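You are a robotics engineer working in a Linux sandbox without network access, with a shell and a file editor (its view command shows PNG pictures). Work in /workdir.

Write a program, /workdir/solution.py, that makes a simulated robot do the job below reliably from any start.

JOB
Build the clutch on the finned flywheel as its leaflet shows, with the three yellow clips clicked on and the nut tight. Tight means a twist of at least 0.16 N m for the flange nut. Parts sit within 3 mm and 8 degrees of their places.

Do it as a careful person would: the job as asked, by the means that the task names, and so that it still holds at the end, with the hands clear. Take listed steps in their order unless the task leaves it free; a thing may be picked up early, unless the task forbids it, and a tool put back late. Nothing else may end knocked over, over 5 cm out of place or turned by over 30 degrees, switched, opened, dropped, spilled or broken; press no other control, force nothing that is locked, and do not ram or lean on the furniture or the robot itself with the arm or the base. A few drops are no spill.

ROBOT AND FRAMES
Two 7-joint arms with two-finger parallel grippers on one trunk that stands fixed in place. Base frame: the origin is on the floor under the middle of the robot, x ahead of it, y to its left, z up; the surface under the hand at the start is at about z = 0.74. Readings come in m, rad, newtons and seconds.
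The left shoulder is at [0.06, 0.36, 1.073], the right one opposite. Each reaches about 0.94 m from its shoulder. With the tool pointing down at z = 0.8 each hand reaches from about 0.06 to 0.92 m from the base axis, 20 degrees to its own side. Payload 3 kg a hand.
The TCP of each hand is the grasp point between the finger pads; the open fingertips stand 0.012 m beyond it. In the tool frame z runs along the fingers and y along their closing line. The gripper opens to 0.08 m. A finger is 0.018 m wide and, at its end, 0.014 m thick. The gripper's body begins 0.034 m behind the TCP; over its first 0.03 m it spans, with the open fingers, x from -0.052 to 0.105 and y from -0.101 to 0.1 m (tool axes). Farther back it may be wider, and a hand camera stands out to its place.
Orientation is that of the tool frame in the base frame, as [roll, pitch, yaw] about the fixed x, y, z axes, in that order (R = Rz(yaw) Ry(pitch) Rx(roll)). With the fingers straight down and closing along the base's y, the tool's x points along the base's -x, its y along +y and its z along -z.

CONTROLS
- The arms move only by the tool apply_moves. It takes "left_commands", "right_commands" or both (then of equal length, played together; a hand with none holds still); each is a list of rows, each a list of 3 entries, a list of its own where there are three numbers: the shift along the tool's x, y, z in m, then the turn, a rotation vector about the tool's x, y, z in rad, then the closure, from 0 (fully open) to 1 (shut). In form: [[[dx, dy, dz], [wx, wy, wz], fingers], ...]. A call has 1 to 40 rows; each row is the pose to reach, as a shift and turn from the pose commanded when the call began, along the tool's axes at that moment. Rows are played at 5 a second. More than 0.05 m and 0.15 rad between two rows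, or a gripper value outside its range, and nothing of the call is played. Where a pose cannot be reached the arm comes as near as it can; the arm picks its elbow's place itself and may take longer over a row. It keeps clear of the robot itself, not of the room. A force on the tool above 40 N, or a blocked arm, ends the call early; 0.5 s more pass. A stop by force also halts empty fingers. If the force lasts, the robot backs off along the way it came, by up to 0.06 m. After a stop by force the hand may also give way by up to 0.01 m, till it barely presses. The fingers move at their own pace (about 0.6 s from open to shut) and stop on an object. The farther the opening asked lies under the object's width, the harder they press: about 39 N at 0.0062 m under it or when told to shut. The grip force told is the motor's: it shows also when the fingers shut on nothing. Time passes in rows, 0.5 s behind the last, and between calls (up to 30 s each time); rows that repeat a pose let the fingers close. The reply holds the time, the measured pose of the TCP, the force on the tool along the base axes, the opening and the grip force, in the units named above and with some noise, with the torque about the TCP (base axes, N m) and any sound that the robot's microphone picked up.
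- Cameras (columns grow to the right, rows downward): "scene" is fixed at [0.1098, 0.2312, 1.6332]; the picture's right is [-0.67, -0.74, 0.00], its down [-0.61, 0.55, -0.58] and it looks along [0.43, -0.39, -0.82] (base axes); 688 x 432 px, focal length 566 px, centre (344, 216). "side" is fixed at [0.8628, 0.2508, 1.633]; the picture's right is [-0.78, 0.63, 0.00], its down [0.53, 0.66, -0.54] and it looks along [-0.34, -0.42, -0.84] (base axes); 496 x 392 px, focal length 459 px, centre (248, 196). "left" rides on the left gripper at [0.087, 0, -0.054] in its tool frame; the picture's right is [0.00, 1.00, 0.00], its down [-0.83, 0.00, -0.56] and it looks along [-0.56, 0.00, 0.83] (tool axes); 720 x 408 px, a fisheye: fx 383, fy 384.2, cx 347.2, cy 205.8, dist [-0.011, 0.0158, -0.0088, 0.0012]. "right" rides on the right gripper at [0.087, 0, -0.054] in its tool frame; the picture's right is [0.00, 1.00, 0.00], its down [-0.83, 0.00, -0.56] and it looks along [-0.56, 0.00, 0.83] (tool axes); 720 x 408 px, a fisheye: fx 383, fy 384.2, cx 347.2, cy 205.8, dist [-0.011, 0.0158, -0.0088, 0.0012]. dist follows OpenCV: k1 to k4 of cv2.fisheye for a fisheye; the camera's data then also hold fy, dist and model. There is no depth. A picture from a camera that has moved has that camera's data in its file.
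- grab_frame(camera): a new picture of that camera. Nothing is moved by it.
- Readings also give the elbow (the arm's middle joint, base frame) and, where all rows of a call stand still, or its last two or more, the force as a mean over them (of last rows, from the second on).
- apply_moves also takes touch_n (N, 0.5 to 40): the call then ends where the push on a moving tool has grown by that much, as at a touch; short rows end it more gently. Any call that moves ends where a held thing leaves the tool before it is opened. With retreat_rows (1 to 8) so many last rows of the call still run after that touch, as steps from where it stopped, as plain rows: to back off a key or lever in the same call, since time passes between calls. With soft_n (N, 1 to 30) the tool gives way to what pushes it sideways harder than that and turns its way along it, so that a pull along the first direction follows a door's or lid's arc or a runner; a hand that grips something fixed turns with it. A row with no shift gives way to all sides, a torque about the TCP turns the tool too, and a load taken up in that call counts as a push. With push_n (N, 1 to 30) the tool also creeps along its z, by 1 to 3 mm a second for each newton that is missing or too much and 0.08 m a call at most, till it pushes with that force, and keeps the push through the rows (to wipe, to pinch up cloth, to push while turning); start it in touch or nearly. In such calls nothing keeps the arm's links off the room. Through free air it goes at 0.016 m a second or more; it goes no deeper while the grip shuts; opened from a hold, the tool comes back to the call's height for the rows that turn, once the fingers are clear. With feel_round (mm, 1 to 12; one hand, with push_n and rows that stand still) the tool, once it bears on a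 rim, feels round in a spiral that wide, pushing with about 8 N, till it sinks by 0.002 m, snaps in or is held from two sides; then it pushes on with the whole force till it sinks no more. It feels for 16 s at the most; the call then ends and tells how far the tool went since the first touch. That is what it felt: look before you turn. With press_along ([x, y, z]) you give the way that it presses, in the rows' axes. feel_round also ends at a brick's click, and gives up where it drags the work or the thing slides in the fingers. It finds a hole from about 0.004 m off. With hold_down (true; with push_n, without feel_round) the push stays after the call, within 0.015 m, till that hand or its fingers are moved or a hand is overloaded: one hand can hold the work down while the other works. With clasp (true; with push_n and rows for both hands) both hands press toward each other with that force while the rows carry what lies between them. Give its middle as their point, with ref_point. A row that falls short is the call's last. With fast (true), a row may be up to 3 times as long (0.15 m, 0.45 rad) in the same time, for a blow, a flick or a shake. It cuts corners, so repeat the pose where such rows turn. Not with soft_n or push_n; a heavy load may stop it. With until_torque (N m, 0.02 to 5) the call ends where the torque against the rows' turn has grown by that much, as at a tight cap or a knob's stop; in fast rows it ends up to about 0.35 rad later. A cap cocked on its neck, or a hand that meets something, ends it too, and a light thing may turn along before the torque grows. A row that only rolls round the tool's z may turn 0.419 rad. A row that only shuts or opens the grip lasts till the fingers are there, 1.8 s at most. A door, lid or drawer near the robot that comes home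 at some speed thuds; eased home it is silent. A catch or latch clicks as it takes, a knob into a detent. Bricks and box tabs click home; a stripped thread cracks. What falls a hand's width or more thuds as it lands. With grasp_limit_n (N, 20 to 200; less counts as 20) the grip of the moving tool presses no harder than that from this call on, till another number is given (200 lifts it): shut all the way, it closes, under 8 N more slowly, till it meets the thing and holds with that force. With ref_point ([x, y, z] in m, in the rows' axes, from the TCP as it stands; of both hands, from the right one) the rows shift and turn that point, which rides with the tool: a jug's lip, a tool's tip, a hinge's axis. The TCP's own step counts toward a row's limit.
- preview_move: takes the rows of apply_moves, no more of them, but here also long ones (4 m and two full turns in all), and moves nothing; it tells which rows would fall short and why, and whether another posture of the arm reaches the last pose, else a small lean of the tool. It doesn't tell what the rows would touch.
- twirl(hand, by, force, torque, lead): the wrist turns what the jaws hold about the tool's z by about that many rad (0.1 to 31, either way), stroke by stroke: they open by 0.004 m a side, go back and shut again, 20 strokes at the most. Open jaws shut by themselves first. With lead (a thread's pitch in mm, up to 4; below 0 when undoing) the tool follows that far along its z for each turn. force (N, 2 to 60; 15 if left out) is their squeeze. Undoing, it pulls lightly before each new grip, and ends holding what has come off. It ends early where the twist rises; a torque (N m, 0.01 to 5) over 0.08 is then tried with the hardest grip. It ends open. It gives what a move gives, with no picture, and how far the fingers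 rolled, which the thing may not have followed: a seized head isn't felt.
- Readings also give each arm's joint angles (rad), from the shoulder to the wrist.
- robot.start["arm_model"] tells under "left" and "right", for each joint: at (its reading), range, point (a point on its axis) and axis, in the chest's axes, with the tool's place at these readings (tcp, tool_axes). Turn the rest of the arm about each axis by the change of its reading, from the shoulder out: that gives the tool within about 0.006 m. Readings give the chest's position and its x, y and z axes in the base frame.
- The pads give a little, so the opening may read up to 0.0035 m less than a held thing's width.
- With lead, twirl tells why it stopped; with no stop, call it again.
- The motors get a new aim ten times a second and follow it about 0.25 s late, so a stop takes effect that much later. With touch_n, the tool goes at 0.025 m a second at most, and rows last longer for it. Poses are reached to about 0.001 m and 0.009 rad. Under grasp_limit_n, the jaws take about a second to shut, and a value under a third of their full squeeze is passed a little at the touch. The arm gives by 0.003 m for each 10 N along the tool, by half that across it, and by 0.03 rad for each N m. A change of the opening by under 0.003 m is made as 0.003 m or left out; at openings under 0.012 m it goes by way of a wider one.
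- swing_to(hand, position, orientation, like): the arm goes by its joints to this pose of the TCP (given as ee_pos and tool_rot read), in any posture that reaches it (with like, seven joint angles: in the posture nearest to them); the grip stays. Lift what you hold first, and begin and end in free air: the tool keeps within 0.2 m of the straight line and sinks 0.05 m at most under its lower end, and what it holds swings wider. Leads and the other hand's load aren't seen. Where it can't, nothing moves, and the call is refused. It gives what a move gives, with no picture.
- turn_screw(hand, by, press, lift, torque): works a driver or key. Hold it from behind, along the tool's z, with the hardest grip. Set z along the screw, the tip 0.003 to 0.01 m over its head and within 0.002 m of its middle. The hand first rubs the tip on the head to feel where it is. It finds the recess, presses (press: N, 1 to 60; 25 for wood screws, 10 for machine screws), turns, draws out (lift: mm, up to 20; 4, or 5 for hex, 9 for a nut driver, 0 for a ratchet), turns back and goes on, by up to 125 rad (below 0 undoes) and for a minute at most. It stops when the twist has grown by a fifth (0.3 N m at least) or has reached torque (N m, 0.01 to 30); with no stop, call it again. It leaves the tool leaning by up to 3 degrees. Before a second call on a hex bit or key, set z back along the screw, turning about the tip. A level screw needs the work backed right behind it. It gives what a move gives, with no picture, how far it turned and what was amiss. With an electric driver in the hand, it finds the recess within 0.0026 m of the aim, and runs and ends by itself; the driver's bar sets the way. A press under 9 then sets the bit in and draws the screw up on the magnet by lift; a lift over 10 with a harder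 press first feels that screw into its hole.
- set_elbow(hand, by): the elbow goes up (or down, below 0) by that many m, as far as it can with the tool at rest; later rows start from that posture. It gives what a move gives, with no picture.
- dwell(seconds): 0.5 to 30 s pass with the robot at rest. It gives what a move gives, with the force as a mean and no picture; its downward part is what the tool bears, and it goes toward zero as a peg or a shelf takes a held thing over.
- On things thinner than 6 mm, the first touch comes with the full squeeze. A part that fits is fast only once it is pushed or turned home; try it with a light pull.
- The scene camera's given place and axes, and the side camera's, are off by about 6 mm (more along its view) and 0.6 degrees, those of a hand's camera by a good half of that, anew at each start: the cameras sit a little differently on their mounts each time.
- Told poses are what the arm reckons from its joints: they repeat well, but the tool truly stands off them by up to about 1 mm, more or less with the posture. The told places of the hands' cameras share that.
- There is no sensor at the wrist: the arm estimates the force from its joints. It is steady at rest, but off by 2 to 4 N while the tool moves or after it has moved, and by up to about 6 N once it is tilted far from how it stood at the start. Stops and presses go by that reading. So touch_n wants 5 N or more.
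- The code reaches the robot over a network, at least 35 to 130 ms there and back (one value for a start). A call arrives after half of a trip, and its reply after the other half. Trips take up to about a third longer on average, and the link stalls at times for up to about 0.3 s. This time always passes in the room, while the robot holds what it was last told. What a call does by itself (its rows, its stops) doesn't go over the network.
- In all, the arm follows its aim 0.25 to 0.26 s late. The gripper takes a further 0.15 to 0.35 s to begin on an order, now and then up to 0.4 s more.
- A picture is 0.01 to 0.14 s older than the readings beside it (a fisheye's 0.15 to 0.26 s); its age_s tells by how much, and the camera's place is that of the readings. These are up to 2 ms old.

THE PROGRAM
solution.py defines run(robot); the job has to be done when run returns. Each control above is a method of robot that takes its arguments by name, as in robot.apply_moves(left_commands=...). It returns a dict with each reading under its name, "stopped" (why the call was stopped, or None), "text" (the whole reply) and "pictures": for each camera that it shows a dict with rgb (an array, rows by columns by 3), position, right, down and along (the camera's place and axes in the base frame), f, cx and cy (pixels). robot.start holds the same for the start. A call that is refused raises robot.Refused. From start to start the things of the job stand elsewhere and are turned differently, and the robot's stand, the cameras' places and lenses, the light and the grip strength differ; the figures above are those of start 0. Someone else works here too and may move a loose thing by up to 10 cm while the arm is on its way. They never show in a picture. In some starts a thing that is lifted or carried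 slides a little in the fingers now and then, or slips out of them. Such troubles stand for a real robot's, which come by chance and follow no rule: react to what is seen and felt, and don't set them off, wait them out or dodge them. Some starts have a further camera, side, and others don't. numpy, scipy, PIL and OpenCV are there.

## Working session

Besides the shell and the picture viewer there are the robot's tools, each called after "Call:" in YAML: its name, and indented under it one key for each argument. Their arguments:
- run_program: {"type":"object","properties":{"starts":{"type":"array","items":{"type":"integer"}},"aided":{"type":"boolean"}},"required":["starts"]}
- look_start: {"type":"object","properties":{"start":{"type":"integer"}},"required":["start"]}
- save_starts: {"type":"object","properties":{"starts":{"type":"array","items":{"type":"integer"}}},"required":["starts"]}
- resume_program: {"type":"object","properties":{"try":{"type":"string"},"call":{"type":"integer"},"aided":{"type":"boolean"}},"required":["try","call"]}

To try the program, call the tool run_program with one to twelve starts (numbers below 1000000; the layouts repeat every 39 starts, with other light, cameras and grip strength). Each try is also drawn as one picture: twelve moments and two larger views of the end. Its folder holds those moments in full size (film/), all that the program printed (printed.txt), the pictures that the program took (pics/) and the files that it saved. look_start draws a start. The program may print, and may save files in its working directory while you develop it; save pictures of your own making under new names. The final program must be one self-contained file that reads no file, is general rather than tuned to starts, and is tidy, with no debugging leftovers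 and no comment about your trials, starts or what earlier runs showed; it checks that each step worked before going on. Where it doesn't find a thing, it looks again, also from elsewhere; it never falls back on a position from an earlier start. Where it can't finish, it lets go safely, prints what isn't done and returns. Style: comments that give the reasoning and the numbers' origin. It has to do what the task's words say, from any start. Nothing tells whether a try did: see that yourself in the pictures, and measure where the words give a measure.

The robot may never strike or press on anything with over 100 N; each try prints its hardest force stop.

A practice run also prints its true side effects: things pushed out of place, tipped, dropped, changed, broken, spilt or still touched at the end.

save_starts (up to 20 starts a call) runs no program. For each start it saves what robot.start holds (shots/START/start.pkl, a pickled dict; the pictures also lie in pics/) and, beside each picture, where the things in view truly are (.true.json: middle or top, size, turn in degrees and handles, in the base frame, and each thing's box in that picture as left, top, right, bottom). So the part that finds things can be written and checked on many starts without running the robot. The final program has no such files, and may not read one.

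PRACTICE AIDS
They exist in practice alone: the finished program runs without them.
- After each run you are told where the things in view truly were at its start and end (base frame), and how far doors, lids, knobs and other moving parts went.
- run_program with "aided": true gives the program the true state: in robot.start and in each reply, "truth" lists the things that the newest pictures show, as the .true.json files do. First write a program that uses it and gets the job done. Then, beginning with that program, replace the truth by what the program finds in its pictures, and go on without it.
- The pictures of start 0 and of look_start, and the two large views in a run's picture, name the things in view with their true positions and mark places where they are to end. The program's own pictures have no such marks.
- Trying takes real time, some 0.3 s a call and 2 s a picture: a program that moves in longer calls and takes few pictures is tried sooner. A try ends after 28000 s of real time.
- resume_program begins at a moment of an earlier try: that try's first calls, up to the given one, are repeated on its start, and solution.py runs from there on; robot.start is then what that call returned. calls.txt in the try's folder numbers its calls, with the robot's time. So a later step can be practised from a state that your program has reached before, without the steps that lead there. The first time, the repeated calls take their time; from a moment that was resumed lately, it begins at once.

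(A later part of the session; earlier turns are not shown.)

Call:
run_program:
  starts: [194,195,196,197,198,199,200,201]

```text
start 194: the program ran to its end; ended at 2727 s after 1856 calls; force stops 1, the hardest at 40 N; side effects: none; picture: runs/068_start194/film.png
truly, at the start (base frame, m): finned flywheel middle [0.456, -0.062, 0.776], turned -37.0 degrees; copper shim middle [0.595, 0.086, 0.756], turned -90.0 degrees; clutch shoe middle [0.573, -0.159, 0.746], turned 55.0 degrees; copper shim middle [0.595, 0.04, 0.756], turned -90.0 degrees; clutch shoe middle [0.636, 0.216, 0.746], turned 77.0 degrees; copper shim middle [0.59, 0.008, 0.747], turned -90.0 degrees; clutch shoe middle [0.695, -0.06, 0.746], turned 145.0 degrees; bronze bush middle [0.649, -0.239, 0.756], turned 24.0 degrees; clutch drum middle [0.382, -0.236, 0.76], turned 100.0 degrees; pivot clip middle [0.771, -0.183, 0.744], turned 15.0 degrees; pivot clip middle [0.697, -0.305, 0.744], turned 102.0 degrees; pivot clip middle [0.524, -0.431, 0.744], turned -3.0 degrees; flange nut middle [0.564, -0.377, 0.747], turned -2.0 degrees; valve cap middle [0.595, 0.281, 0.751], turned -90.0 degrees; valve cap middle [0.595, 0.353, 0.751], turned -90.0 degrees; inlet strainer middle [0.68, 0.32, 0.766], turned -90.0 degrees
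truly, at the end (base frame, m): finned flywheel middle [0.448, -0.069, 0.776], turned -36.0 degrees; copper shim middle [0.463, -0.048, 0.761], turned -36.0 degrees; clutch shoe middle [0.448, -0.046, 0.768], turned 54.0 degrees; copper shim middle [0.423, -0.066, 0.761], turned -96.0 degrees; clutch shoe middle [0.468, -0.08, 0.768], turned -65.0 degrees; copper shim middle [0.458, -0.092, 0.761], turned -66.0 degrees; clutch shoe middle [0.429, -0.08, 0.768], turned 175.0 degrees; bronze bush middle [0.447, -0.069, 0.786], turned 31.0 degrees; clutch drum middle [0.444, -0.069, 0.798], turned 83.0 degrees; pivot clip middle [0.423, -0.066, 0.778], turned 9.0 degrees; flange nut middle [0.564, -0.377, 0.747], turned -2.0 degrees; valve cap middle [0.595, 0.353, 0.751], turned -90.0 degrees; valve cap middle [0.595, 0.425, 0.751], turned -90.0 degrees; valve cap middle [0.595, 0.281, 0.751], turned -90.0 degrees; inlet strainer middle [0.68, 0.32, 0.766], turned -90.0 degrees; sealing ring middle [0.68, 0.415, 0.757], turned -90.0 degrees
INJECT shoe clip [ 689. -321.]
Setback 1: the shoe has left the fingers.
Setback 2: the jaws closed to 0.0 mm on the shoe.
Setback 3: the right hand did not get where it was sent.
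INJECT drum near 4.7 [443. -69.]
Setback 4: the drum has left the fingers.
Setback 5: the flywheel is not where it was.
Setback 6: the flywheel is not where it was.
Setback 7: the flywheel is not where it was.
Setback 8: the flywheel is not where it was.
Setback 9: the flywheel is not where it was.
Setback 10: the flywheel is not where it was.
Setback 11: the flywheel is not where it was.
Setback 12: the flywheel is not where it was.
Given up, as the flywheel is not where it was. Not done: 1 x drum, 1 x nut.

start 195: the program ran to its end; ended at 2382 s after 1776 calls; force stops 1, the hardest at 40 N; side effects: none; picture: runs/068_start195/film.png
truly, at the start (base frame, m): finned flywheel middle [0.431, -0.136, 0.776], turned -100.0 degrees; copper shim middle [0.595, 0.086, 0.756], turned -90.0 degrees; clutch shoe middle [0.563, -0.233, 0.746], turned -167.0 degrees; copper shim middle [0.591, 0.052, 0.751], turned -98.0 degrees; clutch shoe middle [0.666, -0.113, 0.746], turned 10.0 degrees; copper shim middle [0.594, 0.01, 0.747], turned -93.0 degrees; clutch shoe middle [0.465, 0.036, 0.746], turned -29.0 degrees; bronze bush middle [0.549, -0.318, 0.756], turned -179.0 degrees; clutch drum middle [0.708, -0.422, 0.76], turned -175.0 degrees; pivot clip middle [0.72, -0.232, 0.744], turned 33.0 degrees; pivot clip middle [0.783, -0.221, 0.744], turned 154.0 degrees; pivot clip middle [0.535, -0.074, 0.744], turned 118.0 degrees; flange nut middle [0.691, -0.046, 0.747], turned 120.0 degrees; valve cap middle [0.595, 0.281, 0.751], turned -90.0 degrees; valve cap middle [0.595, 0.353, 0.751], turned -90.0 degrees; inlet strainer middle [0.68, 0.32, 0.766], turned -90.0 degrees
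truly, at the end (base frame, m): finned flywheel middle [0.43, -0.138, 0.776], turned -100.0 degrees; copper shim middle [0.454, -0.142, 0.761], turned -78.0 degrees; clutch shoe middle [0.429, -0.16, 0.768], turned -128.0 degrees; copper shim middle [0.421, -0.114, 0.761], turned -137.0 degrees; clutch shoe middle [0.411, -0.127, 0.768], turned 111.0 degrees; copper shim middle [0.414, -0.158, 0.761], turned -152.0 degrees; clutch shoe middle [0.449, -0.127, 0.768], turned -8.0 degrees; bronze bush middle [0.43, -0.138, 0.786], turned -15.0 degrees; clutch drum middle [0.428, -0.135, 0.798], turned -109.0 degrees; pivot clip middle [0.413, -0.158, 0.778], turned 68.0 degrees; pivot clip middle [0.421, -0.114, 0.778], turned 86.0 degrees; pivot clip middle [0.455, -0.142, 0.778], turned 96.0 degrees; flange nut middle [0.691, -0.046, 0.747], turned 120.0 degrees; valve cap middle [0.595, 0.353, 0.751], turned -90.0 degrees; valve cap middle [0.595, 0.425, 0.751], turned -90.0 degrees; valve cap middle [0.595, 0.281, 0.751], turned -90.0 degrees
INJECT shim flywheel [ 479. -144.]
Setback 1: the shim has left the fingers.
Setback 2: the shim has left the fingers.
INJECT bush nut [697. -46.]
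Setback 3: the bush has left the fingers.
Setback 4: the left hand did not get where it was sent.
While putting down: the left hand did not get where it was sent.
INJECT drum near 3.9 [ 433. -141.]
Setback 5: the drum has left the fingers.
Setback 6: the flywheel is not where it was.
Setback 7: the flywheel is not where it was.
Setback 8: the flywheel is not where it was.
Setback 9: the flywheel is not where it was.
Setback 10: the flywheel is not where it was.
Setback 11: the drum has left the fingers.
Setback 12: the flywheel is not where it was.
Given up, as the flywheel is not where it was. Not done: 1 x drum, 1 x nut.

start 196: the program ran to its end; ended at 1408 s after 1049 calls; force stops 0; side effects: none; picture: runs/068_start196/film.png
truly, at the start (base frame, m): finned flywheel middle [0.654, -0.105, 0.776], turned -93.0 degrees; copper shim middle [0.595, 0.086, 0.756], turned -90.0 degrees; clutch shoe middle [0.747, 0.217, 0.746], turned 99.0 degrees; copper shim middle [0.595, 0.055, 0.747], turned -96.0 degrees; clutch shoe middle [0.511, 0.212, 0.746], turned -80.0 degrees; copper shim middle [0.595, -0.006, 0.756], turned -90.0 degrees; clutch shoe middle [0.659, 0.135, 0.746], turned 180.0 degrees; bronze bush middle [0.722, 0.05, 0.756], turned 17.0 degrees; clutch drum middle [0.472, -0.265, 0.76], turned -170.0 degrees; pivot clip middle [0.767, -0.072, 0.744], turned -21.0 degrees; pivot clip middle [0.598, -0.218, 0.744], turned -59.0 degrees; pivot clip middle [0.527, -0.176, 0.744], turned -166.0 degrees; flange nut middle [0.774, -0.212, 0.747], turned 44.0 degrees; valve cap middle [0.595, 0.281, 0.751], turned -90.0 degrees; valve cap middle [0.595, 0.353, 0.751], turned -90.0 degrees; inlet strainer middle [0.68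, 0.32, 0.766], turned -90.0 degrees
truly, at the end (base frame, m): finned flywheel middle [0.709, -0.079, 0.776], turned -114.0 degrees; copper shim middle [0.706, -0.053, 0.761], turned -173.0 degrees; clutch shoe middle [0.732, -0.073, 0.768], turned -23.0 degrees; copper shim middle [0.689, -0.094, 0.761], turned -169.0 degrees; clutch shoe middle [0.694, -0.062, 0.768], turned 96.0 degrees; copper shim middle [0.733, -0.089, 0.761], turned -114.0 degrees; clutch shoe middle [0.703, -0.1, 0.768], turned -144.0 degrees; bronze bush middle [0.71, -0.079, 0.786], turned -169.0 degrees; clutch drum middle [0.71, -0.079, 0.782], turned 71.0 degrees; pivot clip middle [0.707, -0.054, 0.778], turned -90.0 degrees; pivot clip middle [0.733, -0.089, 0.778], turned -8.0 degrees; pivot clip middle [0.689, -0.094, 0.778], turned -145.0 degrees; flange nut middle [0.709, -0.079, 0.809], turned -176.0 degrees; valve cap middle [0.595, 0.353, 0.751], turned -90.0 degrees; valve cap middle [0.595, 0.425, 0.751], turned -90.0 degrees; valve cap middle [0.595, 0.281, 0.751], turned -90.0 degrees
INJECT clip rack [586.  19.]
Setback 1: the clip has left the fingers.
INJECT bush rack [575.  66.]
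Setback 2: the bush has left the fingers.
INJECT drum flywheel [ 600. -153.]
Setback 3: the drum has left the fingers.
The clutch is built.

start 197: the program ran to its end; ended at 1922 s after 1409 calls; force stops 0; side effects: none; picture: runs/068_start197/film.png
truly, at the start (base frame, m): finned flywheel middle [0.468, -0.159, 0.776], turned 91.0 degrees; copper shim middle [0.595, 0.086, 0.756], turned -90.0 degrees; clutch shoe middle [0.701, -0.121, 0.746], turned -144.0 degrees; copper shim middle [0.595, 0.04, 0.756], turned -90.0 degrees; clutch shoe middle [0.71, 0.044, 0.746], turned 3.0 degrees; copper shim middle [0.595, -0.006, 0.756], turned -90.0 degrees; clutch shoe middle [0.503, 0.004, 0.746], turned 69.0 degrees; bronze bush middle [0.732, -0.302, 0.756], turned 49.0 degrees; clutch drum middle [0.619, -0.305, 0.76], turned 158.0 degrees; pivot clip middle [0.777, -0.02, 0.744], turned -159.0 degrees; pivot clip middle [0.55, -0.48, 0.744], turned -125.0 degrees; pivot clip middle [0.64, -0.048, 0.744], turned 156.0 degrees; flange nut middle [0.617, -0.148, 0.747], turned 117.0 degrees; valve cap middle [0.595, 0.281, 0.751], turned -90.0 degrees; inlet strainer middle [0.68, 0.32, 0.766], turned -90.0 degrees; air chamber middle [0.76, 0.32, 0.777], turned -90.0 degrees
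truly, at the end (base frame, m): finned flywheel middle [0.481, -0.16, 0.776], turned 72.0 degrees; clutch shoe middle [0.46, -0.168, 0.768], turned 161.0 degrees; clutch shoe middle [0.499, -0.175, 0.768], turned -79.0 degrees; clutch shoe middle [0.485, -0.138, 0.768], turned 43.0 degrees; clutch drum middle [0.482, -0.16, 0.782], turned -154.0 degrees; flange nut middle [0.481, -0.16, 0.809], turned -129.0 degrees; valve cap middle [0.595, 0.353, 0.751], turned -90.0 degrees; valve cap middle [0.595, 0.425, 0.751], turned -90.0 degrees; valve cap middle [0.595, 0.281, 0.751], turned -90.0 degrees; inlet strainer middle [0.68, 0.32, 0.766], turned -90.0 degrees; sealing ring middle [0.68, 0.415, 0.757], turned -90.0 degrees
INJECT shim near 1.5 [ 482. -179.]
Setback 1: the shim has left the fingers.
INJECT drum flywheel [ 502. -193.]
Setback 2: the drum has left the fingers.
Putting it back, as the nut has slid in the fingers.
INJECT nut flywheel [ 476. -149.]
Setback 3: the nut has left the fingers.
Setback 4: a nut was not to be seen on the table.
Setback 5: the nut has left the fingers.
The clutch is built.

start 198: the program ran to its end; ended at 2267 s after 1624 calls; force stops 0; side effects: none; picture: runs/068_start198/film.png
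truly, at the start (base frame, m): finned flywheel middle [0.636, -0.13, 0.776], turned -88.0 degrees; copper shim middle [0.595, 0.086, 0.756], turned -90.0 degrees; clutch shoe middle [0.667, 0.009, 0.746], turned -34.0 degrees; copper shim middle [0.595, 0.04, 0.756], turned -90.0 degrees; clutch shoe middle [0.506, -0.026, 0.746], turned 39.0 degrees; copper shim middle [0.595, -0.006, 0.756], turned -90.0 degrees; clutch shoe middle [0.74, 0.045, 0.746], turned 173.0 degrees; bronze bush middle [0.584, -0.305, 0.756], turned -9.0 degrees; clutch drum middle [0.711, -0.259, 0.76], turned 118.0 degrees; pivot clip middle [0.743, -0.111, 0.744], turned 153.0 degrees; pivot clip middle [0.619, -0.212, 0.744], turned 150.0 degrees; pivot clip middle [0.614, -0.476, 0.744], turned 29.0 degrees; flange nut middle [0.73, -0.032, 0.747], turned -52.0 degrees; valve cap middle [0.595, 0.281, 0.751], turned -90.0 degrees; inlet strainer middle [0.68, 0.32, 0.766], turned -90.0 degrees; air chamber middle [0.76, 0.32, 0.777], turned -90.0 degrees
truly, at the end (base frame, m): finned flywheel middle [0.644, -0.131, 0.776], turned -118.0 degrees; copper shim middle [0.622, -0.144, 0.761], turned -59.0 degrees; clutch shoe middle [0.666, -0.127, 0.768], turned -30.0 degrees; copper shim middle [0.643, -0.105, 0.761], turned -177.0 degrees; clutch shoe middle [0.629, -0.113, 0.768], turned 91.0 degrees; copper shim middle [0.666, -0.143, 0.761], turned -102.0 degrees; clutch shoe middle [0.636, -0.152, 0.768], turned -147.0 degrees; bronze bush middle [0.644, -0.131, 0.786], turned -34.0 degrees; clutch drum middle [0.644, -0.131, 0.782], turned 62.0 degrees; pivot clip middle [0.643, -0.106, 0.778], turned 77.0 degrees; pivot clip middle [0.622, -0.144, 0.778], turned 122.0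 degrees; pivot clip middle [0.666, -0.143, 0.778], turned 171.0 degrees; flange nut middle [0.644, -0.131, 0.809], turned -130.0 degrees; valve cap middle [0.595, 0.353, 0.751], turned -90.0 degrees; valve cap middle [0.595, 0.425, 0.751], turned -90.0 degrees; valve cap middle [0.595, 0.281, 0.751], turned -90.0 degrees
INJECT clip near 4.0 [ 658. -129.]
Setback 1: the clip has left the fingers.
Setback 2: a clip was not to be seen on the table.
Setback 3: a clip was not to be seen on the table.
Setback 4: a clip was not to be seen on the table.
INJECT drum rack [625.  37.]
Setback 5: the drum has left the fingers.
INJECT nut flywheel [ 639. -126.]
Setback 6: the nut has left the fingers.
The clutch is built.

start 199: the program ran to its end; ended at 2008 s after 1480 calls; force stops 0; side effects: none; picture: runs/068_start199/film.png
truly, at the start (base frame, m): finned flywheel middle [0.629, -0.13, 0.776], turned 91.0 degrees; copper shim middle [0.595, 0.086, 0.756], turned -90.0 degrees; clutch shoe middle [0.67, 0.036, 0.746], turned -118.0 degrees; copper shim middle [0.595, 0.04, 0.756], turned -90.0 degrees; clutch shoe middle [0.525, 0.109, 0.746], turned 131.0 degrees; copper shim middle [0.595, -0.006, 0.756], turned -90.0 degrees; clutch shoe middle [0.508, -0.068, 0.746], turned 14.0 degrees; bronze bush middle [0.748, -0.203, 0.756], turned -160.0 degrees; clutch drum middle [0.612, -0.431, 0.76], turned -76.0 degrees; pivot clip middle [0.63, -0.335, 0.744], turned 123.0 degrees; pivot clip middle [0.701, -0.301, 0.744], turned -66.0 degrees; pivot clip middle [0.648, -0.216, 0.744], turned -2.0 degrees; flange nut middle [0.491, -0.3, 0.747], turned 66.0 degrees; valve cap middle [0.595, 0.281, 0.751], turned -90.0 degrees; inlet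 strainer middle [0.68, 0.32, 0.766], turned -90.0 degrees; valve cap middle [0.595, 0.353, 0.751], turned -90.0 degrees
truly, at the end (base frame, m): finned flywheel middle [0.647, -0.128, 0.776], turned 61.0 degrees; clutch shoe middle [0.626, -0.132, 0.768], turned 152.0 degrees; copper shim middle [0.648, -0.154, 0.761], turned -180.0 degrees; clutch shoe middle [0.662, -0.146, 0.768], turned -90.0 degrees; copper shim middle [0.625, -0.116, 0.761], turned -118.0 degrees; clutch shoe middle [0.656, -0.108, 0.768], turned 33.0 degrees; bronze bush middle [0.647, -0.129, 0.786], turned 178.0 degrees; clutch drum middle [0.648, -0.129, 0.782], turned 2.0 degrees; pivot clip middle [0.669, -0.115, 0.778], turned 97.0 degrees; pivot clip middle [0.625, -0.116, 0.778], turned -126.0 degrees; pivot clip middle [0.648, -0.154, 0.778], turned -1.0 degrees; flange nut middle [0.647, -0.128, 0.809], turned 172.0 degrees; valve cap middle [0.595, 0.353, 0.751], turned -90.0 degrees; valve cap middle [0.595, 0.425, 0.751], turned -90.0 degrees; valve cap middle [0.595, 0.281, 0.751], turned -90.0 degrees; inlet strainer middle [0.68, 0.32, 0.766], turned -90.0 degrees
Setback 1: the shoe would not go on.
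INJECT shoe near 3.4 [ 652. -142.]
Setback 2: the shoe has left the fingers.
Setback 3: a shoe was not to be seen on the table.
Setback 4: a shoe was not to be seen on the table.
INJECT nut near 4.7 [ 626. -128.]
Setback 5: the nut has left the fingers.
Setback 6: the nut sat cocked on the stud.
The clutch is built.

start 200: the program ran to its end; ended at 2106 s after 1555 calls; force stops 0; side effects: none; picture: runs/068_start200/film.png
truly, at the start (base frame, m): finned flywheel middle [0.611, -0.134, 0.776], turned 2.0 degrees; copper shim middle [0.595, 0.086, 0.756], turned -90.0 degrees; clutch shoe middle [0.492, 0.102, 0.746], turned -123.0 degrees; copper shim middle [0.597, 0.041, 0.756], turned -84.0 degrees; clutch shoe middle [0.457, -0.094, 0.746], turned -85.0 degrees; copper shim middle [0.595, -0.006, 0.756], turned -90.0 degrees; clutch shoe middle [0.772, 0.186, 0.746], turned -19.0 degrees; bronze bush middle [0.729, 0.01, 0.756], turned -130.0 degrees; clutch drum middle [0.617, -0.292, 0.76], turned -80.0 degrees; pivot clip middle [0.493, -0.274, 0.744], turned 78.0 degrees; pivot clip middle [0.727, -0.112, 0.744], turned 171.0 degrees; pivot clip middle [0.727, -0.401, 0.744], turned 5.0 degrees; flange nut middle [0.683, -0.041, 0.747], turned 100.0 degrees; valve cap middle [0.595, 0.281, 0.751], turned -90.0 degrees; air chamber middle [0.76, 0.32, 0.777], turned -90.0 degrees; inlet strainer middle [0.68, 0.32, 0.766], turned -90.0 degrees
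truly, at the end (base frame, m): finned flywheel middle [0.617, -0.135, 0.776], turned -24.0 degrees; copper shim middle [0.632, -0.155, 0.761], turned -146.0 degrees; clutch shoe middle [0.6, -0.15, 0.768], turned -174.0 degrees; copper shim middle [0.592, -0.137, 0.761], turned -77.0 degrees; clutch shoe middle [0.612, -0.112, 0.768], turned 66.0 degrees; copper shim middle [0.628, -0.111, 0.761], turned 106.0 degrees; clutch shoe middle [0.639, -0.141, 0.768], turned -54.0 degrees; bronze bush middle [0.617, -0.135, 0.786], turned -164.0 degrees; clutch drum middle [0.618, -0.135, 0.782], turned -84.0 degrees; pivot clip middle [0.632, -0.155, 0.778], turned 69.0 degrees; pivot clip middle [0.592, -0.137, 0.778], turned -156.0 degrees; flange nut middle [0.617, -0.135, 0.809], turned 60.0 degrees; valve cap middle [0.595, 0.353, 0.751], turned -90.0 degrees; valve cap middle [0.595, 0.425, 0.751], turned -90.0 degrees; valve cap middle [0.595, 0.281, 0.751], turned -90.0 degrees; inlet strainer middle [0.68, 0.32, 0.766], turned -90.0 degrees
INJECT shim flywheel [ 577. -155.]
Setback 1: the shim has left the fingers.
Setback 2: no hand can get at the shim.
Setback 3: a shim was not to be seen on the table.
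INJECT shoe flywheel [ 647. -128.]
Setback 4: the shoe has left the fingers.
Setback 5: a shoe was not to be seen on the table.
Setback 6: a shoe was not to be seen on the table.
INJECT drum near 0.7 [ 608. -135.]
Setback 7: the drum has left the fingers.
The clutch is built.

start 201: the program ran to its end; ended at 1728 s after 1277 calls; force stops 0; side effects: none; picture: runs/068_start201/film.png
truly, at the start (base frame, m): finned flywheel middle [0.628, -0.126, 0.776], turned 160.0 degrees; copper shim middle [0.595, 0.086, 0.756], turned -90.0 degrees; clutch shoe middle [0.454, 0.073, 0.746], turned -43.0 degrees; copper shim middle [0.6, 0.04, 0.756], turned -94.0 degrees; clutch shoe middle [0.747, 0.074, 0.746], turned 28.0 degrees; copper shim middle [0.595, -0.006, 0.756], turned -90.0 degrees; clutch shoe middle [0.672, 0.071, 0.746], turned -47.0 degrees; bronze bush middle [0.431, -0.325, 0.756], turned 162.0 degrees; clutch drum middle [0.637, -0.429, 0.76], turned -36.0 degrees; pivot clip middle [0.76, -0.108, 0.744], turned 178.0 degrees; pivot clip middle [0.552, -0.223, 0.744], turned -34.0 degrees; pivot clip middle [0.533, -0.121, 0.744], turned 170.0 degrees; flange nut middle [0.618, -0.327, 0.747], turned -78.0 degrees; valve cap middle [0.595, 0.281, 0.751], turned -90.0 degrees; valve cap middle [0.595, 0.353, 0.751], turned -90.0 degrees; inlet strainer middle [0.68, 0.32, 0.766], turned -90.0 degrees
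truly, at the end (base frame, m): finned flywheel middle [0.643, -0.219, 0.776], turned 127.0 degrees; clutch shoe middle [0.665, -0.214, 0.768], turned -23.0 degrees; copper shim middle [0.666, -0.229, 0.761], turned -135.0 degrees; clutch shoe middle [0.627, -0.203, 0.768], turned 97.0 degrees; copper shim middle [0.64, -0.194, 0.761], turned -174.0 degrees; clutch shoe middle [0.637, -0.241, 0.768], turned -142.0 degrees; clutch drum middle [0.644, -0.219, 0.782], turned 6.0 degrees; pivot clip middle [0.622, -0.234, 0.778], turned -146.0 degrees; pivot clip middle [0.666, -0.229, 0.778], turned 52.0 degrees; pivot clip middle [0.64, -0.194, 0.778], turned 131.0 degrees; flange nut middle [0.643, -0.219, 0.809], turned -18.0 degrees; valve cap middle [0.595, 0.353, 0.751], turned -90.0 degrees; valve cap middle [0.595, 0.425, 0.751], turned -90.0 degrees; valve cap middle [0.595, 0.281, 0.751], turned -90.0 degrees; inlet strainer middle [0.68, 0.32, 0.766], turned -90.0 degrees; sealing ring middle [0.68, 0.415, 0.757], turned -90.0 degrees
Setback 1: the flywheel is not where it was.
INJECT shim rack [581.  71.]
Setback 2: the shim has left the fingers.
INJECT clip flywheel [ 606. -186.]
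Setback 3: the clip has left the fingers.
Setback 4: a clip was not to be seen on the table.
INJECT clip near 4.8 [ 653. -209.]
Setback 5: the clip has left the fingers.
Setback 6: a clip was not to be seen on the table.
The clutch is built.
```

```bash
cd /workdir && ls runs | tail -12 && wc -l src/*.py && cat dev/build.sh && cat dev/inject.py
```

```text
067_start190
067_start191
067_start192
067_start193
068_start194
068_start195
068_start196
068_start197
068_start198
068_start199
068_start200
068_start201
   109 src/10_base.py
   222 src/20_shapes.py
   317 src/30_vision.py
   246 src/40_hand.py
   328 src/50_bench.py
   321 src/60_plan.py
   901 src/70_job.py
  2444 total
#!/bin/bash
# build.sh extra.py ... : core + extras -> solution.py
cd /workdir; cat src/[1-8]*.py "$@" > solution.py; python3 -m py_compile solution.py

# ---- practice only: drop parts in awkward places ----
PATIENCE = 12
_I = dict(rng=None, plan=None)
KINDS = globals().get('KINDS', dict(aside=0.3, flywheel=0.35, near=0.35))
def _rng(j):
    if _I['rng'] is None:
        r = _I['rng'] = np.random.default_rng(int(abs(j.bench.flywheel.middle[:2].sum()) * 1e7))
        w = np.array([1,1,1,1.3,1.3,1.3,1.3,1.3,1.3,3,4,3])
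        _I['plan'] = {n: r.choice(list(KINDS), p=list(KINDS.values())) for n in r.choice(12, 3, replace=False, p=w/w.sum()).tolist()}
    return _I['rng']
def _due(j, kind): _rng(j); return _I['plan'].get(len(j.bench.seated)) == kind
def _drop(j, hand, what):
    print('INJECT', hand.load.part.shape.name, what, mm(hand.pos[:2]).round())
    _I['plan'].pop(len(j.bench.seated)); hand.set_jaws(hand.opening + 12 * MM); hand.move(hand.pos + 0.03 * UP); hand.set_jaws(0.0); j.check_load(hand)
_carry = Handler.carry
def _icarry(j, hand, pos, yaw, lean=0.0):
    r = _rng(j); b = j.bench; part = hand.load.part; sh = part.shape
    if part is not b.flywheel and _due(j, 'aside') and not hand.lean:
        for _ in range(20):
            others = [p for p in b.loose if p is not part and not b.racked(p)]
            if r.random() < 0.6 or not others: what = 'rack'; at = b.rack.pose(np.append(r.uniform(-1, 1, 2) * (0.06 + 0.6 * sh.radius, 0.013 + 0.6 * sh.radius), 0))
            else: o = others[r.integers(len(others))]; what = o.shape.name; at = o.middle + heading(r.uniform(0, TURN)) * (o.shape.radius + 0.6 * sh.radius) * np.sqrt(r.random())
            at[2] = b.level + 0.03; y = np.clip(hand.yaw, *hand.yaw_range(at))
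            if hand.stretch(at, y) < REACH - 0.02 and hand.room(b.fixtures, tool_pose(at, y), WIDE) > 0.02 and _carry(j, hand, at, y): _drop(j, hand, what)
    return _carry(j, hand, pos, yaw, lean)
Handler.carry = _icarry
_go = Handler.go
def _igo(j, hand, pos, yaw=None, lean=None, **o):
    if hand.load and j.bench.pending and o.get('pace') == 0.012 and yaw is not None:
        if _due(j, 'flywheel'): _go(j, hand, hand.pos + _rng(j).uniform(0.2, 0.95) * (pos - hand.pos), yaw, lean, **o); _drop(j, hand, 'flywheel')
        if _due(j, 'near'): d = _rng(j).uniform(0.5, 6); _go(j, hand, pos + d * MM * heading(_rng(j).uniform(0, TURN)), yaw, lean, **o); _drop(j, hand, 'near %.1f' % d)
    return _go(j, hand, pos, yaw, lean, **o)
Handler.go = _igo
```

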